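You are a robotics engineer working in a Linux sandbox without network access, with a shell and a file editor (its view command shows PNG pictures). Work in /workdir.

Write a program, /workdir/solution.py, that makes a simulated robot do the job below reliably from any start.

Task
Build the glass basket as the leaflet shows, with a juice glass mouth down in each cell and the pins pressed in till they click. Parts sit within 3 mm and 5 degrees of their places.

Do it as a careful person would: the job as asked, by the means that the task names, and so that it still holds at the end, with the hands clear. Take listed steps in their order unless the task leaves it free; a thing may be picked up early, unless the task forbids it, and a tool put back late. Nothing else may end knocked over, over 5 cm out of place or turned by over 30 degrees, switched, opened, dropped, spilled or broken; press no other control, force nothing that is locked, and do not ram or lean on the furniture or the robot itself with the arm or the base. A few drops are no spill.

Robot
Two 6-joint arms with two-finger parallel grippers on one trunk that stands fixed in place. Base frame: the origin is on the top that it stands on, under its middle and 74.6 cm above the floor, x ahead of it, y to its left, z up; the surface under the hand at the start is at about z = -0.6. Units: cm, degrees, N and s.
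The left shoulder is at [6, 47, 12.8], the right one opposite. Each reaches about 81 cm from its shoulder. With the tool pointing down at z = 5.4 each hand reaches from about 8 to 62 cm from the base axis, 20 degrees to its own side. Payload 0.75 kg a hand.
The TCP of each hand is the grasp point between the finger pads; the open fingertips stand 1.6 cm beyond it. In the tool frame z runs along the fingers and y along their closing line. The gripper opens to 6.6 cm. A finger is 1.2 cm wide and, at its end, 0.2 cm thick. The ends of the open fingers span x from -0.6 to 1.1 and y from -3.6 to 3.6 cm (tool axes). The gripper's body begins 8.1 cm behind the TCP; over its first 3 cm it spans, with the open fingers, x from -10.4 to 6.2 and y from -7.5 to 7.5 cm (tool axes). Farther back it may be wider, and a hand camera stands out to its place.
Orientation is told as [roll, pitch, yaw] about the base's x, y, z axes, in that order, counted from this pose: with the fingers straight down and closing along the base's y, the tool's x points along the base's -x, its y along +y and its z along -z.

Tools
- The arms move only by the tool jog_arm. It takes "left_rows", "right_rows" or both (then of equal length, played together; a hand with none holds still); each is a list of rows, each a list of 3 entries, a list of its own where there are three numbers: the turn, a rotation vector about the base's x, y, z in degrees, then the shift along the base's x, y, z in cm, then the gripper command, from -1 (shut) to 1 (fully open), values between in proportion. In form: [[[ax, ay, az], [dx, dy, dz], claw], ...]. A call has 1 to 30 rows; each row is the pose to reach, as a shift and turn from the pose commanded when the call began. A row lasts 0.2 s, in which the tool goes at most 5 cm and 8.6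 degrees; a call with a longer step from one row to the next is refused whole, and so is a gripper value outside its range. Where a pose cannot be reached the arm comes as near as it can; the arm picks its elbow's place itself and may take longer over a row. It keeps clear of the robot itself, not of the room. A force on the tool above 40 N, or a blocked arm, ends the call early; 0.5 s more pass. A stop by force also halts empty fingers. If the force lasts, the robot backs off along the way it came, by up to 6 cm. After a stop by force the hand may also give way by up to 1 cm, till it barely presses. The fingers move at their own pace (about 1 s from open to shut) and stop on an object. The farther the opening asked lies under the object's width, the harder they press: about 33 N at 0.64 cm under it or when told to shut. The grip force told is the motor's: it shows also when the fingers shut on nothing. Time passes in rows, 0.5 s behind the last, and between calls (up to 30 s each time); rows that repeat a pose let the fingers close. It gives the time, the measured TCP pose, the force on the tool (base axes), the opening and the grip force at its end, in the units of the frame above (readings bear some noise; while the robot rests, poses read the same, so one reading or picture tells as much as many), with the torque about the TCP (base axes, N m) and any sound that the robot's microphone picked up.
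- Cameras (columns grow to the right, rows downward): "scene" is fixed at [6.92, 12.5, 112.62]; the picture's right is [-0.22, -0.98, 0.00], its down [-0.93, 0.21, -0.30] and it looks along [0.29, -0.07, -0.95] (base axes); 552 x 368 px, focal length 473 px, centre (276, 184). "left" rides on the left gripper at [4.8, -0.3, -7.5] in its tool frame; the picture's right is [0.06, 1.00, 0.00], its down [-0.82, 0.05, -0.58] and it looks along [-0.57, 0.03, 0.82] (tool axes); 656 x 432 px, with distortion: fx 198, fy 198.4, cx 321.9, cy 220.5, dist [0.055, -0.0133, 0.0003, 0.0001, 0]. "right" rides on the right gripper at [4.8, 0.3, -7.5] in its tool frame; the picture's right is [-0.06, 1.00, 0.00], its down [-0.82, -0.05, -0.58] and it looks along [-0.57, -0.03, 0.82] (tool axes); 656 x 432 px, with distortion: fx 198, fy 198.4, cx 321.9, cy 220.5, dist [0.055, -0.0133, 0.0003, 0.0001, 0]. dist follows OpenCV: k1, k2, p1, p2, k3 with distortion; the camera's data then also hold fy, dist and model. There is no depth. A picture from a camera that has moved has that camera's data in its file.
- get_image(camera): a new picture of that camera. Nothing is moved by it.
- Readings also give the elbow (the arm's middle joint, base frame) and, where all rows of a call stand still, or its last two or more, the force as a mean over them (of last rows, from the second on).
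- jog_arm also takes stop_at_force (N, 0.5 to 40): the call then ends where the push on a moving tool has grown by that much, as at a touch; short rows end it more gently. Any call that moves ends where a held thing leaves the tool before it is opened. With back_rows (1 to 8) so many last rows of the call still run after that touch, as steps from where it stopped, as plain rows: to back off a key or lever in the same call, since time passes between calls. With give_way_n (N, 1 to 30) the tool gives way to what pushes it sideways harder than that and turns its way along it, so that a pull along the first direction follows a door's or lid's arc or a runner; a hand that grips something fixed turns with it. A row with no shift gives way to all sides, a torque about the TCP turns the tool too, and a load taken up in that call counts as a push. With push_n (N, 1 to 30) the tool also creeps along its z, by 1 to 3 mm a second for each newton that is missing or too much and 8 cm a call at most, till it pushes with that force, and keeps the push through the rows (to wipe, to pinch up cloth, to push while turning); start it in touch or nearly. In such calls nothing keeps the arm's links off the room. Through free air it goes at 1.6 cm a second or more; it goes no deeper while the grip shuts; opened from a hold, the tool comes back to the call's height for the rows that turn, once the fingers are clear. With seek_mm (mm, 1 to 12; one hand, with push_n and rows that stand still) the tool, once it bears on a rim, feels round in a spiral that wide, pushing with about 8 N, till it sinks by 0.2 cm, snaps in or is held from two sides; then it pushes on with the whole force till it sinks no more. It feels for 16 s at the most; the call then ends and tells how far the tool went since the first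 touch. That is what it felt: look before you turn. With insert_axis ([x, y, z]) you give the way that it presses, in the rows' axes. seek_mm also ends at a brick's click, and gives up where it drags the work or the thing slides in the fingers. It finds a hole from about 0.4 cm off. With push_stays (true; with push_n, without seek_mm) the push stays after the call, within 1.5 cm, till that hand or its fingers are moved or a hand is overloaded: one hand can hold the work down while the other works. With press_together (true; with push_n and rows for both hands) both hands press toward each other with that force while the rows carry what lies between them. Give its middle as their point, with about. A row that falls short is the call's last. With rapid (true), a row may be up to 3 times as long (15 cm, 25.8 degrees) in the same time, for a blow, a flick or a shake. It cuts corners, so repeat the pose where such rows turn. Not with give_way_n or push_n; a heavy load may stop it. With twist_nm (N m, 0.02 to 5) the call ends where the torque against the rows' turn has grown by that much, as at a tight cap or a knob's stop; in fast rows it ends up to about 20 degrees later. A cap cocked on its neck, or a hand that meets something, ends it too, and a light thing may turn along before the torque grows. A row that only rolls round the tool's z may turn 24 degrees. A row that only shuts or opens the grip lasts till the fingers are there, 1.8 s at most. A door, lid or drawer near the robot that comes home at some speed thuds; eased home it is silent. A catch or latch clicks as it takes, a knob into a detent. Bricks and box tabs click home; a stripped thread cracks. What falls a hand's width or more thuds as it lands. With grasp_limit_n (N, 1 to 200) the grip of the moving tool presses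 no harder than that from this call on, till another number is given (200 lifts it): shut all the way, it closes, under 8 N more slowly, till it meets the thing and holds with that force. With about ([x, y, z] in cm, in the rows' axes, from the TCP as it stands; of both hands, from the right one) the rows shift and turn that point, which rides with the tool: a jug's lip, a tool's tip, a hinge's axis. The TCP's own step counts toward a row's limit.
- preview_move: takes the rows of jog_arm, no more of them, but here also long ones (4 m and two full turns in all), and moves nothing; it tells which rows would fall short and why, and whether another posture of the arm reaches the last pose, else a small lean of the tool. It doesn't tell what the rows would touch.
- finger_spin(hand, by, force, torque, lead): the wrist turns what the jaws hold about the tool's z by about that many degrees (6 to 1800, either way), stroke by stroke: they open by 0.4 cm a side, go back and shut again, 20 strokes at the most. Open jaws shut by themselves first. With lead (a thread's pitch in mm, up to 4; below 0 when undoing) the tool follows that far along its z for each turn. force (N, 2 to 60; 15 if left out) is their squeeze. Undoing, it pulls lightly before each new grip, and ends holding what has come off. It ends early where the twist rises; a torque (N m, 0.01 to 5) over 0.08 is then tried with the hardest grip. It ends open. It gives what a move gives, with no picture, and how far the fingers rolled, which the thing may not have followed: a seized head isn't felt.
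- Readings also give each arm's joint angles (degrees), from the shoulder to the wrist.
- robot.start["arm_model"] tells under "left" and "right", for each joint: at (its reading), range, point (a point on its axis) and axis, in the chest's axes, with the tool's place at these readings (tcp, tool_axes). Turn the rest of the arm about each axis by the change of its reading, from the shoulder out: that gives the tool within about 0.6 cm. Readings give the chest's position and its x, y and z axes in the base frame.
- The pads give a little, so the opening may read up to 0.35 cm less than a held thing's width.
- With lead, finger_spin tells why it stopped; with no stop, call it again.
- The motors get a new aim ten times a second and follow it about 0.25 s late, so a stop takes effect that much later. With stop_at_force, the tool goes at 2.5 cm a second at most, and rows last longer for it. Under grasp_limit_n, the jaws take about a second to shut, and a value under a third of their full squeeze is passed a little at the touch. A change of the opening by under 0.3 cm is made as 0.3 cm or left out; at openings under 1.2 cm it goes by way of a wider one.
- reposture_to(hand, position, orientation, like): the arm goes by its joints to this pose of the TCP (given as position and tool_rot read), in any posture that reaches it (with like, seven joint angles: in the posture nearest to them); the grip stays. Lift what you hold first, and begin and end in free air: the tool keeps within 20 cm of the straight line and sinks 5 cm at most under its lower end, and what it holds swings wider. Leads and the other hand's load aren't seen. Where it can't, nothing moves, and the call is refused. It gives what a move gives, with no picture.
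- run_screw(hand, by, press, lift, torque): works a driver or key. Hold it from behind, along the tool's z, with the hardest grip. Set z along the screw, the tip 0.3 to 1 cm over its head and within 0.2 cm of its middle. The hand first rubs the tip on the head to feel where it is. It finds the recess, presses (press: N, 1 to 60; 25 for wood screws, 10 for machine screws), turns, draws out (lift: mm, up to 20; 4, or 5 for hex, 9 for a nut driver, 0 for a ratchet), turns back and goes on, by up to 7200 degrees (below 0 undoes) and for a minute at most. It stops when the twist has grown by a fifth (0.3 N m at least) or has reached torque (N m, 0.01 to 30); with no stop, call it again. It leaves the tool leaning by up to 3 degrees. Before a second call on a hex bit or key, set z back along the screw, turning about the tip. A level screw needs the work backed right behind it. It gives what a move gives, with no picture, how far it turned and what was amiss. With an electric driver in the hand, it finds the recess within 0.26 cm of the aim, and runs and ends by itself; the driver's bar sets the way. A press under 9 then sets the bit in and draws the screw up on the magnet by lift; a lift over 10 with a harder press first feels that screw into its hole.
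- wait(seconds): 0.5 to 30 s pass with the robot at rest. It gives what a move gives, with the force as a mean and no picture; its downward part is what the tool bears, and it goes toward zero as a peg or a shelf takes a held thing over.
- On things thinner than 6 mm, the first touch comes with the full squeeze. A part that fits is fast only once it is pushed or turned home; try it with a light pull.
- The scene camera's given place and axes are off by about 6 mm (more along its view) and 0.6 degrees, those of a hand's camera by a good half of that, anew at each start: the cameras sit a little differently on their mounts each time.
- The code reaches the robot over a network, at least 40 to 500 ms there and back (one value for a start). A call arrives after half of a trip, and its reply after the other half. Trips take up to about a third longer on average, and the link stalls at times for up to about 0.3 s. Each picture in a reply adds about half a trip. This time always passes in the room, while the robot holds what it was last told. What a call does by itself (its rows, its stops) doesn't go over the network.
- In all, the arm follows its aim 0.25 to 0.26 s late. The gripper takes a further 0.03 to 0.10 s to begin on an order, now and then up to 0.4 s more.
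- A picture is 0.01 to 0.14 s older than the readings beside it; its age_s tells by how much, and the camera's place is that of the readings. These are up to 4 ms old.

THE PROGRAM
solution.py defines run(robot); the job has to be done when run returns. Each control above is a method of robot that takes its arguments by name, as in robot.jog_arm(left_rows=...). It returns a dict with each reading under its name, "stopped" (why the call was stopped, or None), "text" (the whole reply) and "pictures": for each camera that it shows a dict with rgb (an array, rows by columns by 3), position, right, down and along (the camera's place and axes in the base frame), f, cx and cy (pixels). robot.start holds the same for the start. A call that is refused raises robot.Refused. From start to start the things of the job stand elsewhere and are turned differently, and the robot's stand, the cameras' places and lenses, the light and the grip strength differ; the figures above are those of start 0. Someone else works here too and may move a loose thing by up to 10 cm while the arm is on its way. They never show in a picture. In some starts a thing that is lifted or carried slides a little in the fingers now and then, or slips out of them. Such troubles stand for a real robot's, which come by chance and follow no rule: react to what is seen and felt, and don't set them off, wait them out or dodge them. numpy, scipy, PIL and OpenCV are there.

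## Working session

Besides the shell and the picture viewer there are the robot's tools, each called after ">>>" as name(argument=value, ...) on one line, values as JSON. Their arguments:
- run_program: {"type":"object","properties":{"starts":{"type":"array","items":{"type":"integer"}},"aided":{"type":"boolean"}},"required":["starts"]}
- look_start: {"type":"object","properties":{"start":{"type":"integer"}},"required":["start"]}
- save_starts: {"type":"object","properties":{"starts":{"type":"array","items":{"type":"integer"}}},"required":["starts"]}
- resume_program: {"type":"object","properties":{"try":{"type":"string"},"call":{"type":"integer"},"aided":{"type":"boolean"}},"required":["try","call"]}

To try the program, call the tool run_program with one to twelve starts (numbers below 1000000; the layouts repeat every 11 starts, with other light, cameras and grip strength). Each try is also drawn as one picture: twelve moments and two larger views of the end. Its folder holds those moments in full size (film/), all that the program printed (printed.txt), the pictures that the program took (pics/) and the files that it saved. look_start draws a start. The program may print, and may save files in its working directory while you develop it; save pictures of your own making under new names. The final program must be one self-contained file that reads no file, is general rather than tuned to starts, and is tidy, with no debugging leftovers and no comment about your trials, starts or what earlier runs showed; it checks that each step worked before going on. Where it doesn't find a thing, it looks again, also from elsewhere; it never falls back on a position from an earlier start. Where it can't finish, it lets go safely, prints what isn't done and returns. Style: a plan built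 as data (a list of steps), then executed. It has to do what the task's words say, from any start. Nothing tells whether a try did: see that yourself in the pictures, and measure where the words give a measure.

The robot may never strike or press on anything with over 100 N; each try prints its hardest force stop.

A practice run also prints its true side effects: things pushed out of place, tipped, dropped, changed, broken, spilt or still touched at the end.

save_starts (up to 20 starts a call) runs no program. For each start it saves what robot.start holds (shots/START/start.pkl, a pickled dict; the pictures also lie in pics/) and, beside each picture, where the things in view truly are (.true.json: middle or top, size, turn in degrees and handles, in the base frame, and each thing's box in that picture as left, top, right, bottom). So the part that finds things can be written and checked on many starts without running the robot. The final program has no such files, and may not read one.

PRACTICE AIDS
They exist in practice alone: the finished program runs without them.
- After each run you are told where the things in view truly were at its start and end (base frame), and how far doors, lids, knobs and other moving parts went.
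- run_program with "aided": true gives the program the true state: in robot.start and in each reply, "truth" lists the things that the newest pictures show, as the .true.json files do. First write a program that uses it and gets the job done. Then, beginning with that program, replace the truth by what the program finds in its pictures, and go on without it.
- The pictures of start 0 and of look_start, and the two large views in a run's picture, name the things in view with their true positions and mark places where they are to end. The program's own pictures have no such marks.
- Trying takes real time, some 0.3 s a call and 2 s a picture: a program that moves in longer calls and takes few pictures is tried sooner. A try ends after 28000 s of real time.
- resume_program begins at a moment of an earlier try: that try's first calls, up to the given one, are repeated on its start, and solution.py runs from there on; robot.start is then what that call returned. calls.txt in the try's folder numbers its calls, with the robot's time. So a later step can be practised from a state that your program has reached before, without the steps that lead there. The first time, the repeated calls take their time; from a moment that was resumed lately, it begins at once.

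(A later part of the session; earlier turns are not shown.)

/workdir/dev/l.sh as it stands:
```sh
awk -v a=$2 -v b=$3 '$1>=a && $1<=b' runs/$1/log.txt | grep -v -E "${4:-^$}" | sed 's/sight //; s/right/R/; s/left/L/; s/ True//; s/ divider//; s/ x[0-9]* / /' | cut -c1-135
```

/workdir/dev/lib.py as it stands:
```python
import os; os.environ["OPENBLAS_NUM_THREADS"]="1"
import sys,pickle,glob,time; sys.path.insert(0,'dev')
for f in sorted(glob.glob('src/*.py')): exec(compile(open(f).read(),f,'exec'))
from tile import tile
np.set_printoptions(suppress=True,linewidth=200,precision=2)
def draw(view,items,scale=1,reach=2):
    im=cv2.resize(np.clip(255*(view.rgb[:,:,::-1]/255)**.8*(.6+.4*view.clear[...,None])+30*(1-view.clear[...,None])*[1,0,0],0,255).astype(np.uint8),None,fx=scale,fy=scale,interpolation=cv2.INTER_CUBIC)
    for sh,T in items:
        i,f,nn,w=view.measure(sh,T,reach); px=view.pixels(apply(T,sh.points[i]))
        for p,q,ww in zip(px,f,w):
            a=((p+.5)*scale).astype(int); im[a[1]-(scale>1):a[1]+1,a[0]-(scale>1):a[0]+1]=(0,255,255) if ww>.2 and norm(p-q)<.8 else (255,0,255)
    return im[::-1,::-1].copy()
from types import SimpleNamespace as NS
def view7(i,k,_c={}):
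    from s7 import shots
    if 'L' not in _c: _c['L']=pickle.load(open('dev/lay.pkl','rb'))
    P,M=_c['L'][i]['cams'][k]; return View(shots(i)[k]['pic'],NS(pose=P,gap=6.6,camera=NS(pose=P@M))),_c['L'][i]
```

```bash
cd /workdir && cat src/g_scene.py src/h_moves.py src/i_steps.py
```

```text
# ---------------------------------------------------------------- the things on the table

Kind = namedtuple("Kind", "name shape height turns grips makeshifts", defaults=((0,), (), ()))
Grip = namedtuple("Grip", "tool width spare cost skew makeshift", defaults=(0, False))
ROUND, EITHER_WAY = tuple(range(0, 360, 15)), (0, 180)
SEATED = (0.05, 0.05, 0.02, 0.5, 0.5, 0.5)
NUDGED = (0.25, 0.25, 0.01, 0.02, 0.02, 0.8)
ANYWHERE = (5, 5, 0.03, 0.05, 0.05, 15)
STANDING = (0.5, 0.5, 0.25, 0.3, 0.3, 0.01)
UPRIGHT = (0.25, 0.3, 0.12, 0.3, 0.3, 0.01)
SLIPPED = (0.25, 0.03, 0.25, 1.2, 3, 0.7)
CLAMPED = (0.25, 0.03, 0.25, 0.1, 3, 0.4)
SWUNG = (0.2, 0.03, 0.2, 0.1, 8, 0.4)
OFFERED = (0.6, 0.6, 0.6, 2, 2, 2)


def pinch(point, heading, tilt, beyond=0.0):
    """The tool's pose with a point between the fingers and their tips so far beyond it."""
    return pose(point, aim(heading, tilt)) @ inv(FINGERTIPS) @ pose(beyond * EZ)


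def overturned(height):
    return pose(-height * EZ, rot(180 * EX))


def divider_grips(offsets):
    """Fingers that lean across a plate make it bind in its clips, which matters most where they hold it off centre."""
    return [Grip(pinch((0, -offset, -2.6 + 0.07 * (offset + abs(skew))), 90, tilt), DIVIDER_THICKNESS, 1.2,
                 (offset / 7) ** 2 + ((tilt - 20) / 35) ** 2 + (skew / 6) ** 2 * (1 + abs(offset) / 3), skew)
            for offset, tilt, skew in product(offsets, (10, 20, 30, 38, 46, 54), range(-12, 13, 3))]


def makeshifts(sites, width, beyond, steepest=45):
    """Grips from either side of a part that lies, across the y of each site. They only serve to hand it over."""
    return [Grip(site @ pinch(0 * EZ, heading, side * (90 + slant), beyond - 0.005 * abs(slant)), width, 2,
                 2 + (1.8 * slant / steepest) ** 2, makeshift=True)
            for site, heading, side, slant in product(sites, (0, 180), (1, -1), range(-45, steepest + 1, 15))]


GLASS_GRIPS = [Grip(pinch(-1.6 * EZ, 0, tilt, 0.9), 2 * GLASS_BASE + 0.12, 2, ((tilt - 15) / 35) ** 2)
               for tilt in (0, 10, 20, 28, 35, 42)]
FRAME_GRIPS = [Grip(pinch((0, INNER[1] + WALL / 2, -2.6), heading, tilt), WALL, 1.6, ((tilt - 10) / 35) ** 2)
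               for heading, tilt in product((0, 180), (-15, 0, 10, 20, 35))]
PIN_GRIPS = [Grip(pinch(-PIN_HEAD / 2 * EZ, 0, tilt, 0.8), 2 * HEAD_RADIUS, 1.5, ((tilt - 25) / 35) ** 2)
             for tilt in (15, 25, 35, 45, 53, 60, 67)]
PRESS_GRIPS = [Grip(pinch(0 * EZ, 0, tilt, -0.008 * tilt), 0, 0, (tilt / 15) ** 2) for tilt in (0, 8, 16, 24)]
TAG_GRIPS = [Grip(pinch(-1.1 * EZ, 0, tilt, 0.8), 2 * TAG_HALF, 1.6, ((tilt - 15) / 35) ** 2)
             for tilt in (5, 15, 25, 35)]
BY_MOUTH = [Grip(overturned(GLASS_HEIGHT) @ pinch(-1.2 * EZ, 0, tilt, 1.2), 2 * GLASS_MOUTH, 2,
                 (tilt / 20) ** 2, makeshift=True)
            for tilt in (-10, 0, 10, 20)]
BY_WAIST = makeshifts([pose(-6 * EZ)], GLASS_BASE + GLASS_MOUTH + 0.07, 0.9)
BY_EDGES = makeshifts([pose((0, y, -DIVIDER_HEIGHT / 2), rot(90 * EX)) for y in (-6, -1.8, 1.8, 6)],
                      DIVIDER_HEIGHT, 0.2)
BY_SHAFT = makeshifts([pose(-depth * EZ) for depth in (3.8, 5.4)], 2 * SHAFT_RADIUS, 0.55, 90)
BY_FOOT = makeshifts([pose(-4 * EZ)], 2 * TAG_HALF, 0.3)

BASKET = Kind("basket", basket_shape(), BASKET_HEIGHT)
RACK = Kind("rack", rack_shape(), 0)
LEAFLET = Kind("leaflet", leaflet_shape(), 0)
FRAME = Kind("frame", frame_shape(), FRAME_HEIGHT + TAB_LENGTH, EITHER_WAY, FRAME_GRIPS)
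LONG_DIVIDER = Kind("long divider", divider_shape("blue", INNER[1] - 0.1, GROOVE[1]), DIVIDER_HEIGHT,
                    EITHER_WAY, divider_grips((0, 1.2, 5.6)), BY_EDGES)
SHORT_DIVIDER = Kind("short divider",
                     Shape().add(divider_shape("yellow", INNER[0] - 0.1, GROOVE[0]), overturned(DIVIDER_HEIGHT)),
                     DIVIDER_HEIGHT, EITHER_WAY, divider_grips((-0.6, 1.2, 4.7, 7.0)), BY_EDGES)
GLASS = Kind("glass", glass_shape(), GLASS_HEIGHT, ROUND, GLASS_GRIPS, BY_MOUTH + BY_WAIST)
PIN = Kind("pin", pin_shape(), PIN_HEIGHT, ROUND, PIN_GRIPS, BY_SHAFT)
TAG = Kind("tag", slab_shape("orange", TAG_HALF, TAG_HEIGHT, TAG_THICKNESS, 0.3), TAG_HEIGHT, (0,), TAG_GRIPS, BY_FOOT)
PLATES = (LONG_DIVIDER.name, SHORT_DIVIDER.name)
HELD_EDGE_ON = (*PLATES, FRAME.name)
LANDMARKS = (BASKET.name, RACK.name, FRAME.name)

WHEREABOUTS = ((FRAME, 33, 35), (LEAFLET, 52, 36), (BASKET, 32, 2), (RACK, 50, 2))  # where the search for each begins
IN_RACK = ([(kind, pose((k * RACK_PITCH, 0, RACK_FLOOR + DIVIDER_HEIGHT)))
            for k, kind in enumerate((LONG_DIVIDER, LONG_DIVIDER, SHORT_DIVIDER, SHORT_DIVIDER))]
           + [(PIN, pose(PIN_BLOCK + (a * PIN_PITCH / 2, b * PIN_PITCH / 2, PIN_PROUD)))
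              for a, b in product((-1, 1), repeat=2)]
           + [(TAG, pose(TAG_STAND + TAG_HEIGHT * EZ))])


def clearance(points, blocks):
    """The least distance from the points to the blocks, if that is under 3 cm; below zero inside one."""
    frames = np.linalg.inv(blocks)
    low, high = (frames[:, :3, 3] + sign * (np.abs(frames[:, :3, :3]).sum(2) + 3) for sign in (-1, 1))
    near = ((high > points.min(0)) & (low < points.max(0))).all(1)
    low, high = low[near].min(0, initial=math.inf), high[near].max(0, initial=-math.inf)
    points = points[((points > low) & (points < high)).all(1)]
    blocks, halves = blocks[near], 1 / norm(blocks[near, :3, :3])
    inside = (points @ blocks[:, :3, :3].reshape(-1, 3).T).reshape(len(points), len(blocks), 3) + blocks[:, :3, 3]
    beyond = (np.abs(inside) - 1) * halves
    return np.maximum(np.maximum(beyond[..., 0], beyond[..., 1]), beyond[..., 2]).min(initial=3)


class Thing(Body):
    def __init__(self, belief, kind, base, local, spread):
        super().__init__(belief, base, local, spread)
        self.kind, self.built_by, self.home, self.lost, self.makeshift = kind, None, None, None, False

    @property
    def root(self):
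        return self.base.root if isinstance(self.base, Thing) else self

    @property
    def foot(self):
        return self.pose @ pose(-self.kind.height * EZ)


class Scene:
    """The hands and all the things found so far."""

    def __init__(self, robot):
        self.belief, self.things, self.done, views = Belief(), [], set(), {}
        self.left, self.right = self.hands = [Hand(robot, self.belief, views, side) for side in ("left", "right")]
        self.table = Body(self.belief, self.belief, pose(-0.6 * EZ), (0, 0, 1, 0.1, 0.1, 0))
        for kind, x, y in WHEREABOUTS:
            self.add(kind, self.table, flat(x, y, kind.height), ANYWHERE)
        for kind, local in IN_RACK:
            self.add(kind, self.the(RACK), local, SEATED)

    def other(self, hand):
        return self.left if hand is self.right else self.right

    def all(self, kind):
        return [thing for thing in self.things if thing.kind is kind]

    def loose(self, kind):
        return [thing for thing in self.all(kind) if not thing.built_by]

    def the(self, kind):
        return self.all(kind)[0]

    def add(self, kind, base, local, spread):
        self.things.append(Thing(self.belief, kind, base, local, spread))
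        return self.things[-1]

    def surroundings(self, hand, *left_out):
        """All that a hand can hit, or that can hide something from it."""
        shape = Shape().add(BENCH_SHAPE, self.table.pose, edges=False)
        if hand:
            other = self.other(hand)
            shape.add(other.solid(other.pose, other.gap), edges=False)
        for thing in self.things:
            if thing not in left_out:
                shape.add(thing.kind.shape, thing.pose, edges=False)
        return shape

    def model(self, hand, thing, frame=None):
        """A thing's shape with what stands in it, amid its surroundings."""
        riders = [part for part in self.things if part.root is thing and part is not thing]
        shape = Shape().add(thing.kind.shape)
        for part in riders:
            telling = part.lost is None and (thing.kind is RACK or part.kind is FRAME)
            shape.add(part.kind.shape, inv(thing.pose) @ part.pose, edges=telling)
        frame = thing.pose if frame is None else frame
        return shape.add(self.surroundings(hand, thing, *riders), inv(frame), edges=False)

    def sensitivity(self, hand, thing):
        point = thing.pose[:3, 3]
        result = thing.sensitivity(point) - hand.camera.sensitivity(point)
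        if thing.kind.name not in LANDMARKS or thing.base is not self.table:
            result[:, :thing.part.start] = result[:, thing.part.stop:] = 0
        return result

    def sight(self, hand, thing, least=FAIR):
        """Refine a thing's pose from a hand's picture. Tells whether it is there."""
        view, sensitivity = hand.look(), self.sensitivity(hand, thing)
        best = view.locate(self.model(hand, thing), thing.pose, self.belief.doubt(sensitivity))
        if best.score < least or best.count < (80 if thing.kind.name in LANDMARKS else 20):
            return False
        self.belief.learn(sensitivity, best)
        return True

    def seek(self, hand, thing, least):
        """Search a hand's picture for a big thing on the table. Only a sure match counts as its having moved."""
        view, before, shape = hand.look(), thing.pose, self.model(hand, thing)
        doubt = self.belief.doubt(self.sensitivity(hand, thing)) + np.diag(ANYWHERE) ** 2
        guesses = view.search(shape, [moved(before, np.r_[0, 0, 0, yaw * EZ]) for yaw in range(-32, 33, 4)], 12, 10)
        fits = [view.fit(self.model(hand, thing, guess), guess, doubt, np.zeros(6), WIDE_REACHES) for guess in guesses]
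        scores = [fit.score * (fit.count > min(150, len(shape.points) / 4)) for fit in fits]
        score, best, guess = max(zip(scores, fits, guesses), key=lambda entry: entry[0])
        unmoved = view.fit(shape, before, doubt, np.zeros(6), CLOSE_REACHES)
        if unmoved.score > score - 0.08 and self.sight(hand, thing, least):
            return True
        if score < SURE:
            return False
        thing.put(thing.base, guess, ANYWHERE)
        self.belief.learn(self.sensitivity(hand, thing), best)
        return True

    def calibrate(self, hand):
        """Find how the camera sits on its mount, from the fingertips in its picture."""
        view, tool, shape = hand.look(), hand.pose, fingertips_shape(hand.gap)
        view.clear[:] = 1
        sensitivity = hand.sensitivity(tool[:3, 3]) - hand.camera.sensitivity(tool[:3, 3])
        steps = np.outer((-1.4, -0.7, 0, 0.7, 1.4), np.r_[hand.camera.pose[:3, 2], 0, 0, 0])
        best = max((view.fit(shape, tool, self.belief.doubt(sensitivity), step, (16, *WIDE_REACHES)) for step in steps),
                   key=lambda fit: fit.score)
        hand.views.clear()
        if best.score > 0.65:
            self.belief.learn(sensitivity, best)
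        return best.score > 0.65


# ---------------------------------------------------------------- getting about

Way = namedtuple("Way", "cost hand part grip tool", defaults=(None,) * 4)
IMPOSSIBLE = 20
LOOKOUTS = {"left": ((12, 17, 22), -97), "right": ((-17, -16, 24), 72)}


def room(hand, tool, gap, around, loaded=False):
    solid = hand.solid(tool, gap)
    if loaded and hand.load:
        solid.add(hand.load.kind.shape, tool @ hand.load.local, edges=False)
    return min(clearance(solid.knots, around.blocks), clearance(around.knots, solid.blocks))


def crowding(hand, tool, gap, around):
    """What it costs that the hand comes close to things."""
    return 15 * max(0, 0.6 - room(hand, tool, gap, around)) ** 2


def travel(scene, hand, goal):
    """Take a hand and its load to a pose, rising as far as it takes to pass over things; slowly where it is tight."""
    arm, around = hand.arm, scene.surroundings(hand, hand.load)
    ends = [arm.inverse(hand.pose), arm.inverse(goal)]

    def rooms(start, end):
        """How much room there is, every 2 cm along a leg."""
        way = gap_to(arm.forward(end), arm.forward(start))
        path = np.linspace(start, end, 2 + int(norm(way[:3]) / 2 + norm(way[3:]) / 12))[1:]
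        return np.array([room(hand, arm.forward(joints), hand.gap, around, True) for joints in path])

    def risk(start, end):
        if start is end:
            return 0
        return np.sum(1 + arm.strain(arm.forward(end)) + 20 * np.maximum(2 - rooms(start, end), 0) ** 3)

    lifts = [[arm.inverse(raised(tool, height), EASY_REACH) if height else end for height in (0, 4, 8, 13)]
             for tool, end in zip((hand.pose, goal), ends)]
    risks = [[risk(end, lift) for lift in own] for own, end in zip(lifts, ends)]
    first, last = min(product(range(4), repeat=2), key=lambda pair: risks[0][pair[0]] + risks[1][pair[1]]
                      + risk(lifts[0][pair[0]], lifts[1][pair[1]]))
    corners = [own[k] for own, k in zip(lifts, (first, last)) if k] + ends[1:]
    tightest = min(rooms(*leg).min() for leg in pairwise(ends[:1] + corners))
    hand.swing([hand.joints_for(arm.forward(joints)) for joints in corners], 1 if tightest > 0.8 else 0.3)


def look_at(scene, hand, point, distance, tilt, turned=0):
    """Take a hand to where it sees a point free of its fingers, about as asked."""
    heading = 0.75 * bearing(point - hand.arm.shoulder) + turned
    around = scene.surroundings(hand, hand.load)
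    sight_line = pose(apply(hand.camera.local, 0 * EZ) + distance * unit((-0.1, 0, 1)))

    def option(turn, lift):
        tool = pose(point, aim(heading + turn, tilt + lift)) @ inv(sight_line)
        too_close = max(0, 3 - room(hand, tool, hand.gap, around, True))
        return (turn / 60) ** 2 + (lift / 20) ** 2 + hand.arm.strain(tool) + 5 * too_close, tool

    options = [option(*pair) for pair in product(range(-60, 61, 15), range(-24, 33, 8))]
    take_up(scene, hand, min(options, key=lambda entry: entry[0])[1])


def take_up(scene, hand, goal):
    """Go to about a pose, to look from there."""
    if apart(goal, hand.pose, 2.5, 8) > 1:
        travel(scene, hand, goal)
    if hand.load is None and hand.opening < FULL_GAP:
        hand.grip(FULL_GAP)


def stand_by(scene, hand):
    """Park a hand on its own side, where it sees the basket across a corner."""
    offset, heading = LOOKOUTS[hand.side]
    place = np.clip(scene.the(BASKET).pose[:3, 3] + offset, (13, -25, 0), (47, 32, 40))
    take_up(scene, hand, pose(place, aim(heading, 37)))


def best_turn(hand, kind, frame, grip, gap, rise, around):
    """The cost and the tool's pose for the easiest of a part's like-looking turns."""
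    options = []
    for yaw in kind.turns:
        tool = frame @ flat(0, 0, 0, yaw) @ grip
        options.append((sum(hand.arm.strain(raised(tool, height)) for height in (0, rise)) / 2, tool))
    best = (math.inf, None)
    for cost, tool in sorted(options, key=lambda entry: entry[0]):
        if cost < min(best[0], 12):
            cost += (hand.arm.inverse(tool)[5] / 200) ** 2 + crowding(hand, tool, gap, around)
            best = min(best, (cost, tool), key=lambda entry: entry[0])
    return best


def skewed(grip):
    """The tool's pose for picking: it may lean across a plate, which comes in line as it lifts."""
    return moved(grip.tool, np.r_[0, 0, 0, grip.skew * EY], apply(grip.tool, 0.9 * EZ))


def placings(scene, hand, part, grips, frame, rise):
    """The grips, each with what it costs to bring the part down to a pose by it."""
    around = scene.surroundings(None, part)
    unwatched = 4 * (part.kind is LONG_DIVIDER and hand is scene.right)  # the left lookout sees it edge on
    costs = [best_turn(hand, part.kind, frame, grip.tool, grip.width + 0.7, rise, around)[0] for grip in grips]
    return [grip._replace(cost=grip.cost + unwatched + cost) for grip, cost in zip(grips, costs)]


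def picking(hand, part, grips, frame, around):
    """The easiest way for a hand to take a part at a pose, rather not one that has just failed."""
    best = Way(IMPOSSIBLE)
    for grip in sorted(grips, key=lambda grip: grip.cost):
        if grip.cost < best.cost:
            gap = min(FULL_GAP, grip.width + grip.spare)
            cost, tool = best_turn(hand, part.kind, frame, skewed(grip), gap, 3.4, around)
            cost += grip.cost + 4 * bool(part.built_by)
            if cost < best.cost:
                cost += sum(2 * (apart(tool, miss, 2, 25) < 1) for miss in hand.misses)
                best = min(best, Way(cost, hand, part, grip, inv(frame) @ tool), key=lambda way: way.cost)
    return best


def choose(scene, parts, grips, frame, rise):
    """The easiest way to bring one of the parts to a pose: which part, by which hand and grip.

    A part that has fallen comes first. One that is built in already comes last; it serves where no hand
    reaches both the rack and the pose.
    """
    ways = []
    for hand in scene.hands:
        direct = placings(scene, hand, parts[0], grips, frame, rise)
        ways += [picking(hand, part, direct + list(part.kind.makeshifts) * (lean(part.pose) > 30), part.pose,
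                         scene.surroundings(None, part)) for part in parts]
    ways = [way for way in ways if way.hand]
    if not ways:
        raise Trouble(f"no hand can bring a {parts[0].kind.name} to its place")
    return min(ways, key=lambda way: way.cost - 8 * (lean(way.part.pose) > 8))


# ---------------------------------------------------------------- finding things

DETOURS = ((0, 0, 0), (0, 0, 35), (6, 6, -30), (-6, -6, 0), (6, -6, 20), (-6, 6, -20))
OVERVIEWS = {"frame": (0 * EZ, 5), "leaflet": (-8 * EY, 25), "basket": (0 * EZ, 20), "rack": ((4, -6, 3), 35)}
GLASS_COUNT = 9


def find(scene, hand, thing, vital=True):
    """Look for a big thing round where it is expected, from several sides if need be."""
    focus, tilt = OVERVIEWS[thing.kind.name]
    for x, y, turn in DETOURS:
        look_at(scene, hand, apply(thing.pose, focus) + (x, y, 0), 32, tilt, turn)
        thing.loosen(NUDGED)
        if scene.seek(hand, thing, 0.5):
            return
    if vital:
        raise Trouble(f"the {thing.kind.name} is not to be seen")


def survey(scene, _step):
    """Find the big things. Seeing them from several postures also shows how each arm's readings are off."""
    left, right = scene.hands
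    basket, rack = scene.the(BASKET), scene.the(RACK)
    unchecked = [hand for hand in scene.hands if not scene.calibrate(hand)]
    for kind, *_ in WHEREABOUTS:
        find(scene, left, scene.the(kind))
    for hand in scene.hands:
        stand_by(scene, hand)
        if hand in unchecked:
            scene.calibrate(hand)
        if not scene.sight(hand, basket, SURE):
            find(scene, hand, basket)
    look_at(scene, right, apply(rack.pose, (4, -10, 3)), 30, 35, -15)
    if not scene.sight(right, rack, SURE):
        find(scene, right, rack)


def refresh(scene, thing, hand, watcher=None):
    """Bring a big thing up to date. Whether it has been moved shows best to a hand that watches from afar."""
    root = thing.root
    root.loosen(NUDGED)
    if watcher and not (scene.sight(watcher, root, SURE) or scene.seek(watcher, root, FAIR)):
        raise Trouble(f"the {root.kind.name} is not where it was")
    scene.sight(hand, root)


def inspect(scene, part, hand, *watchers):
    """Look at a part at a hand's fingertips. That hand sees it best, unless it sees it edge on."""
    if part.kind is GLASS or part.makeshift:
        return scene.sight(hand, part)
    eyes = watchers if part.kind.name in HELD_EDGE_ON else (hand, *watchers)
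    return any([scene.sight(eye, part) for eye in eyes])


def confirm(scene, part, hand):
    """Measure a part that a hand has just left; from elsewhere, if it does not show from here."""
    if inspect(scene, part, hand, scene.other(hand)):
        return
    for turn in (0, 40, -40):
        look_at(scene, hand, part.pose[:3, 3], 20, 25, turn)
        refresh(scene, part, hand)
        if scene.sight(hand, part):
            return
    raise Trouble(f"the {part.kind.name} is not where it was put")


def tinted(view, frame):
    """Whether a picture has the tint of glass all through a glass at that pose."""
    pixels = view.pixels(apply(frame, np.vstack([1.5 * spokes(8) - depth * EZ for depth in (1, 4.5, 8)])))
    shown = sample(view.clear, pixels) > 0.99
    return np.sum(sample(view.map("tint"), pixels)[shown] > 0.18) > 0.7 * max(shown.sum(), 10)


def stances(scene, place):
    """The poses of a glass that stands there, mouth down and mouth up."""
    level = scene.table.pose @ pose((*place[:2], TRAY_FLOOR + GLASS_HEIGHT))
    return level, level @ overturned(GLASS_HEIGHT)


def check_glass(scene, hand, glass):
    """Measure a loose glass anew, either way up, and forget it if it is plainly gone. Tells whether it was seen."""
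    view = hand.look()
    fits = [view.locate(scene.model(hand, glass, frame), frame, np.diag(STANDING) ** 2)
            for frame in stances(scene, glass.pose[:3, 3])]
    best = max(fits, key=lambda fit: fit.score)
    if min(fit.count for fit in fits) < 40:
        return False
    if best.score < 0.5 or not tinted(view, best.pose):
        scene.things.remove(glass)
        return False
    glass.put(scene.table, best.pose, UPRIGHT)
    return True


def spot_glasses(scene, hand, middle):
    """Add the glasses that stand round a point, either way up, and are not known yet."""
    view = hand.look()
    fits = [view.fit(GLASS.shape, guess, np.diag(STANDING) ** 2, np.zeros(6), CLOSE_REACHES)
            for stance in stances(scene, middle) for guess in view.search(GLASS.shape, [stance], 18, 20)]
    for fit in sorted(fits, key=lambda fit: -fit.score):
        free = all(norm((fit.pose - glass.pose)[:2, 3]) > 4.4 for glass in scene.all(GLASS))
        outside = (np.abs(inv(scene.the(BASKET).pose) @ fit.pose)[:2, 3] > POST[:2]).any()
        seen = fit.score > SURE and fit.count > 45 and tinted(view, fit.pose)
        if free and outside and seen and len(scene.all(GLASS)) < GLASS_COUNT:
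            scene.add(GLASS, scene.table, inv(scene.table.pose) @ fit.pose, UPRIGHT)


def find_glasses(scene):
    """Account for all the glasses that are not in the basket."""
    hand = scene.right
    unseen = [glass for glass in scene.all(GLASS) if glass.base is scene.table and abs(glass.pose[2, 2]) > 0.99]
    beside = apply(scene.the(BASKET).pose, (-3, -29, 0))
    middle = np.mean([glass.pose[:3, 3] for glass in unseen] + [beside], 0) * (1, 1, 0) + (-4, 0, 6)
    for x, y, turn in DETOURS:
        look_at(scene, hand, middle + (x, y, 0), 31, 0, turn - 10)
        unseen = [glass for glass in unseen if not check_glass(scene, hand, glass) and glass in scene.things]
        if len(scene.all(GLASS)) < GLASS_COUNT:
            spot_glasses(scene, hand, middle + (x + 4, y, 0))
        if len(scene.all(GLASS)) == GLASS_COUNT and not unseen:
            break
    if not scene.loose(GLASS):  # none stands, so the next one has to be lying
        fallen = scene.add(GLASS, scene.table, pose(middle), UPRIGHT)
        fallen.lost = middle
        hunt(scene, fallen)
```

```bash
cd /workdir && cat dev/trace.py | head -120; cat dev/g5.py; ls runs | tail -30
```

```text
# ======================================================== development tracing
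import pickle, traceback, sys, time
np.set_printoptions(suppress=True, linewidth=250, precision=2)
_T = dict(n=0, t=0, depth=0); _MOVES = []; _FITS = []; _TRACES = []; _LOG = open('log.txt', 'w')
def _fmt(x): return '[' + ' '.join(f'{v:.2f}'.rstrip('0').rstrip('.').replace('0.', '.') if abs(v) < 1 else f'{v:.3g}' for v in x) + ']' if isinstance(x, (np.ndarray, list)) and not isinstance(x[0], str) else x
def _log(*a): _print(_T['n'], *[_fmt(x) for x in a], file=_LOG, flush=True)
class _Robot:
    def __init__(s, r): s.r, s.start, s.Refused = r, r.start, r.Refused
    def __getattr__(s, name):
        def call(**k):
            _T['n'] += 1; r = getattr(s.r, name)(**k); _T['t'] = r.get('t', _T['t'])
            if name != 'get_image': _T['reply'] = r; 'click' in r['text'] and _log('!! CLICK', [l for l in r['text'].split(chr(10)) if 'click' in l])
            extra = {a: b for a, b in r.items() if a not in s.start and 'mean' not in a and a != 'taken' and 'allow' not in a and 'so far' not in a}
            if extra or r.get('stopped'): _log('!!', r.get('stopped') or str(extra)[:200])
            return r
        return call
def _wrap(owner, name, after=None, before=None):
    old = globals()[name] if owner is None else getattr(owner, name)
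    def new(*a, **k):
        st = before(*a, **k) if before else None
        _T['depth'] += 1
        try: r = old(*a, **k)
        finally: _T['depth'] -= 1
        if after: after(r, st, *a, **k)
        return r
    globals().__setitem__(name, new) if owner is None else setattr(owner, name, new)
_wrap(View, '__init__', lambda r, st, v, p, h: v.__dict__.update(n=_T['n']))
_wrap(View, 'fit', lambda r, st, v, *a: _T.setdefault('fits', []).append(r))
_wrap(View, 'locate', lambda r, st, *a: _T.update(located=r))
def _seen(word):
    def before(sc, h, th, *a, **k): h.look(); _T.update(fits=[], pre=dict(prior=th.pose, cam0=h.camera.pose, tool0=h.pose, doubt=sc.belief.doubt(sc.sensitivity(h, th)), blocks=sc.surroundings(h, th).blocks.astype(np.float32))); return th.pose
    def after(r, st, sc, h, th, *a, **k):
        b = _T['located'] if word == 'sight' else max(_T['fits'], key=lambda f: f.score * (f.count > 40), default=None)
        if b is None: return _log(word, h.side, th.kind.name, r, 'no fits')
        _log(word, h.side, f'pic{h.look().n}', th.kind.name, r, f'{b.score:.2f} n{b.count} x{len(_T["fits"])}', gap_to(b.pose, st), 'at', th.pose[:3, 3])
        _FITS.append(dict(n=h.look().n, side=h.side, kind=th.kind.name, ok=r, score=b.score, pose=th.pose if r else b.pose, tool=h.pose, camera=h.camera.pose, gap=h.gap, all=[(t.kind.name, t.pose) for t in sc.things if t is not th], **_T['pre']))
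    _wrap(Scene, word, after, before)
_seen('sight'); _seen('seek')
_wrap(Scene, 'calibrate', lambda r, st, sc, h: _log('calibrate', h.side, r, sc.belief.mean[h.camera.part]))
_wrap(Scene, '__init__', lambda r, st, sc, *a: _T.update(scene=sc))
_wrap(Hand, 'play', lambda r, st, h, path, free=True, **k: _MOVES.append(dict(n=_T['n'], side=h.side, q0=st[0], slack=st[1], path=np.array(path), q=h.arm.joints, free=free, load=h.load is not None, C=h.command, sense=h.sense)), lambda h, *a, **k: (h.arm.joints, h.sense))
_wrap(Hand, 'slide', lambda r, st, h, goal, *a, **k: _log('slide', h.side, goal[:3, 3], 'off', gap_to(h.pose, goal), 'F', r[h.side + '_ft_force'], 'gap', h.gap))
_wrap(Hand, 'grip', lambda r, st, h, o, **k: _log('grip', h.side, round(o, 2), h.gap, _T['reply'][h.side + '_finger_force'], 'moved', gap_to(h.pose, st)), lambda h, *a, **k: h.pose)
_wrap(None, 'travel', lambda r, st, sc, h, goal, *a, **k: _log('travel', h.side, goal[:3, 3], 'off', gap_to(h.pose, goal), 'q', h.arm.joints.round()))
_wrap(Hand, 'swing', None, lambda h, c, pace: pace < 1 and _log('** slow'))
_wrap(None, 'choose', lambda w, st, *a: _log('== choose', w.part.kind.name, f'{w.cost:.1f}', w.hand.side, 'tip', (w.grip.tool @ FINGERTIPS)[:3, 3], 'tilt', round(180 - lean(w.grip.tool)), 'skew', w.grip.skew, 'from', w.part.pose[:3, 3]))
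_wrap(None, 'heights', lambda r, st, p, f: _log('-- lifted', p.kind.name, round(r.min(), 2), round(r.max(), 2)) if sys._getframe(2).f_code.co_name == 'draw_from_clips' else _log('-- riding', p.kind.name, round(r.max(), 2), gap_to(p.pose, f)))
_wrap(None, 'spot_glasses', lambda r, st, sc, h, *a: _log('spot', f'pic{h.look().n}', *[f'{"du"[int(g.pose[2, 2] < 0)]}{g.pose[:2, 3].round(1)}' for g in sc.loose(GLASS)]))
_wrap(None, 'confirm', lambda r, st, sc, p, h: _log('++ placed', p.kind.name, gap_to(p.local, st)), lambda sc, p, h: p.local)
_wrap(None, 'polished', lambda r, st, *a: _T.setdefault('merits', []).append(r[0]))
_wrap(Trace, '__init__', lambda r, st, t, sc, h, p: _TRACES.append(dict(n=t.view.n, kind=p.kind.name, tool=h.pose, camera=h.camera.pose, gap=h.gap, lost=p.lost, home=p.pose, floor=sc.table.pose[2, 3], blocks=sc.surroundings(h, p).blocks, all=[(x.kind.name, x.pose) for x in sc.things if x is not p])))
_wrap(None, 'hunt', lambda r, st, sc, p: _log('>> hunted', p.kind.name, np.sort(_T.pop('merits'))[::-1][:8], 'at', p.pose[:3, 3], 'z', p.pose[:3, 2], 'x', p.pose[:3, 0]))
_wrap(None, 'reach_for', None, lambda sc, w, p: w.part.base in sc.hands and _log('== handover', f'{w.cost:.1f}', w.hand.side, 'tilt', round(180 - lean(w.grip.tool)), w.part.pose[:3, 3], w.part.pose[:3, 2]))
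_wrap(None, 'centre', None, lambda *a: _log('++ centre'))
Trouble.__init__ = lambda s, m='': (_log('?? TROUBLE', m), _T.update(tr=_T.get('tr', 0) + 1, last=f"{_T['n']} {m}"), Exception.__init__(s, m))[2]
_print = print
def print(*a): _log('>>', *a)
_run = run
def run(robot):
    t = time.process_time()
    try: _run(_Robot(robot))
    except Exception: _print(traceback.format_exc()[-400:]); _log(traceback.format_exc())
    sc = _T['scene']; _log('cal', *[sc.belief.mean[h.arm.part] for h in sc.hands], 'table', sc.table.pose[2, 3], 'cpu', time.process_time() - t)
    _print('built', len(sc.done), '/', len(PLAN), 'troubles', _T.get('tr', 0), _T.get('last', '')[:90])
    pickle.dump(dict(moves=_MOVES, fits=_FITS, traces=_TRACES), open('trace.pkl', 'wb'))
from lib import *
import re
V=lambda s:[np.array([float(x) for x in m.split()]) for m in re.findall(r'\[([-\d. e]+)\]',s)]
TR={}
for l in sum((open(f).readlines() for f in glob.glob('dev/truth*.txt')),[]):
    v=[float(x) for x in l.split()]; c=np.array(v[1:3]); a=np.radians(v[3]); G=(np.array(v[4:]).reshape(-1,2)-c)@np.array([[np.cos(a),-np.sin(a)],[np.sin(a),np.cos(a)]]); P=np.array([6.66,7.66]); cell=np.round(G/P); off=G-cell*P
    TR[int(v[0])]=off[np.lexsort((-cell[:,0],-cell[:,1]))]
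A=[];B=[];C=[]
for f in sorted(sum((glob.glob(f'runs/{r}*/log.txt') for r in sys.argv[1:]),[])):
    s=int(f.split('start')[1].split('/')[0]); rows=[]; c=False
    for l in open(f):
        if '++ centre' in l: c=True
        if '++ placed glass' in l:
            if c: rows[-1].append(V(l)[0][:2]); C.append([len(rows)-1,*rows[-1][-2],*rows[-1][-1]])
            else: rows.append([V(l)[0][:2]])
            c=False
    if len(rows)!=9: continue
    A.append([r[0] for r in rows])
    if s in TR: B.append([[*r[-1],*t] for r,t in zip(rows,TR[s])])
A=np.array(A);B=np.array(B);C=np.array(C)
print('first placement mean\n',A.mean(0).T,'\nsd\n',A.std(0).T)
E=B[...,2:]-B[...,:2]; print('truth-measured mean\n',E.mean(0).T,'\nsd\n',E.std(0).T)
print('per run L',E[:,:3].mean(1).T,'\nR',E[:,3:].mean(1).T)
print('true radius pct',np.percentile(norm(B[...,2:]),[50,75,90,95,100]),'measured',np.percentile(norm(B[...,:2]),[50,75,90,100]))
print('centre',len(C),'after: mean',C[C[:,0]>2][:,3:].mean(0),'sd',C[:,3:].std(0),np.percentile(norm(C[:,3:]),[25,50,75,100]))
029_start45
029_start46
029_start47
029_start48
029_start49
029_start50
029_start51
029_start52
029_start53
029_start54
030_start53
031_start43
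031_start44
031_start51
031_start53
032_start44
032_start49
032_start51
032_start53
033_start55
033_start56
033_start57
033_start58
033_start59
033_start60
033_start61
033_start62
033_start63
033_start64
033_start65
```

```bash
cd /workdir && python3 dev/g5.py 033 2>&1 | head -40; for d in runs/033*; do echo -n "$d: "; grep -E '\+\+ (centre|placed glass)' $d/log.txt | sed -E 's/^[0-9]+ \+\+ centre/>/; s/^[0-9]+ \+\+ placed glass \[([^ ]+) ([^ ]+) .*/(\1,\2)/' | tr -d '\n'; echo; done
```

```text
first placement mean
 [[-0.02 -0.11 -0.05  0.06  0.03  0.06  0.02  0.04 -0.02]
 [ 0.04  0.05  0.02  0.05  0.04 -0.04  0.07  0.05  0.03]] 
sd
 [[0.13 0.08 0.07 0.11 0.16 0.08 0.08 0.1  0.08]
 [0.12 0.16 0.11 0.09 0.08 0.07 0.09 0.08 0.08]]
truth-measured mean
 [[ 0.05 -0.02  0.01  0.   -0.03 -0.01 -0.02 -0.05 -0.03]
 [-0.01  0.01 -0.   -0.03 -0.01 -0.02 -0.01 -0.02 -0.  ]] 
sd
 [[0.08 0.03 0.05 0.04 0.03 0.03 0.04 0.04 0.04]
 [0.07 0.04 0.04 0.04 0.03 0.02 0.04 0.03 0.02]]
per run L [[-0.02  0.04 -0.01 -0.02  0.08  0.06  0.02 -0.01  0.04  0.02 -0.02]
 [-0.02  0.    0.    0.01  0.1   0.02 -0.    0.   -0.01 -0.02 -0.07]] 
R [[-0.07 -0.01 -0.02 -0.01 -0.05 -0.01 -0.02  0.02 -0.02  0.   -0.05]
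 [-0.   -0.01 -0.   -0.   -0.05 -0.01 -0.01 -0.01 -0.01 -0.02 -0.04]]
true radius pct [0.12 0.16 0.19 0.23 0.33] measured [0.11 0.16 0.18 0.24]
centre 29 after: mean [0.02 0.11] sd [0.13 0.15] [0.11 0.18 0.29 0.5 ]
runs/033_start55: (-.1,-.03)(-.1,.13)(-.1,.16)(-.02,-.01)(-.01,.03)(.09,-.05)(-.15,.21)>(.05,.01)(.07,.02)(-.07,-.05)
runs/033_start56: (.08,.12)(-.05,.1)(-.04,-0)(0,.16)(-.05,.19)(-0,-.07)(.14,.04)(.16,.11)(.04,-.13)
runs/033_start57: (-.16,.16)>(.12,.13)(-0,-.2)>(.13,-.08)(-.08,-.08)(.09,.24)>(.13,.08)(.19,-.04)(.05,.01)(-.01,.03)(-.1,.1)(.08,.04)
runs/033_start58: (-.09,.1)(-.17,-.14)>(.03,.04)(-.04,.05)(.03,-.08)(-.25,.04)>(.06,.02)(-.01,0)(-.05,.15)(-.05,-.12)(-.17,.04)
runs/033_start59: (.21,-.26)>(.34,.37)>(.04,-.07)(-.27,.37)>(.44,.09)>(.18,-.01)(.11,-.21)>(.16,.35)>(.22,.19)>(.19,.27)>(.19,.14)(.35,.04)>(-.03,.29)>(-.15,.33)>(-.09,.33)>(-.12,.17)(0,.12)(.18,-.01)(.04,.15)(.19,-.03)(-.16,.12)>(.09,-.08)
runs/033_start60: (-.11,.12)(-.16,.11)(-.09,-.01)(.05,.12)(.01,.04)(.03,-.02)(-.02,.05)(0,.01)(.07,.06)
runs/033_start61: (.14,.18)>(.08,-.19)>(-.03,-.23)(-.1,.25)>(.01,-.03)(-.09,.05)(.04,-.07)(.07,-.08)(.18,-.12)>(.05,.11)(.11,-.13)(.08,.1)(.01,-.02)
runs/033_start62: (-.2,.04)>(.08,.17)(-.16,-.02)(-.1,.04)(-.04,-.02)(-.11,-.03)(.15,.03)(.11,.18)>(-.02,.11)(.05,.13)(0,.02)
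runs/033_start63: (.06,-.01)(.01,.07)(.07,.2)>(-.04,.09)(-.06,.06)(.17,-.03)(.08,-.22)>(.11,-.01)(.04,-0)(.03,.16)(.04,.15)
runs/033_start64: (.1,.05)(-.14,-.09)(-.04,.08)(.06,.08)(-.1,.06)(-.01,.05)(0,.04)(-.12,-0)(-.03,-.04)
runs/033_start65: (-.15,-.06)(-.05,-.01)(-.16,-.06)(.18,.03)(.36,.09)>(.25,.01)>(-.1,.06)(-.04,-.07)(.05,-0)(.16,.05)(.01,.12)
```

```bash
cd /workdir && grep -n "++ centre" runs/033_start59/log.txt | head -20; sh dev/l.sh runs/033_start59 222 300 | cut -c1-170 | head -90
```

```text
290:229 ++ centre
311:245 ++ centre
442:349 ++ centre
460:362 ++ centre
540:428 ++ centre
561:444 ++ centre
579:457 ++ centre
600:473 ++ centre
665:526 ++ centre
684:540 ++ centre
704:555 ++ centre
724:570 ++ centre
977:773 ++ centreawk: fatal: cannot open file `runs/runs/033_start59/log.txt' for reading: No such file or directory
```

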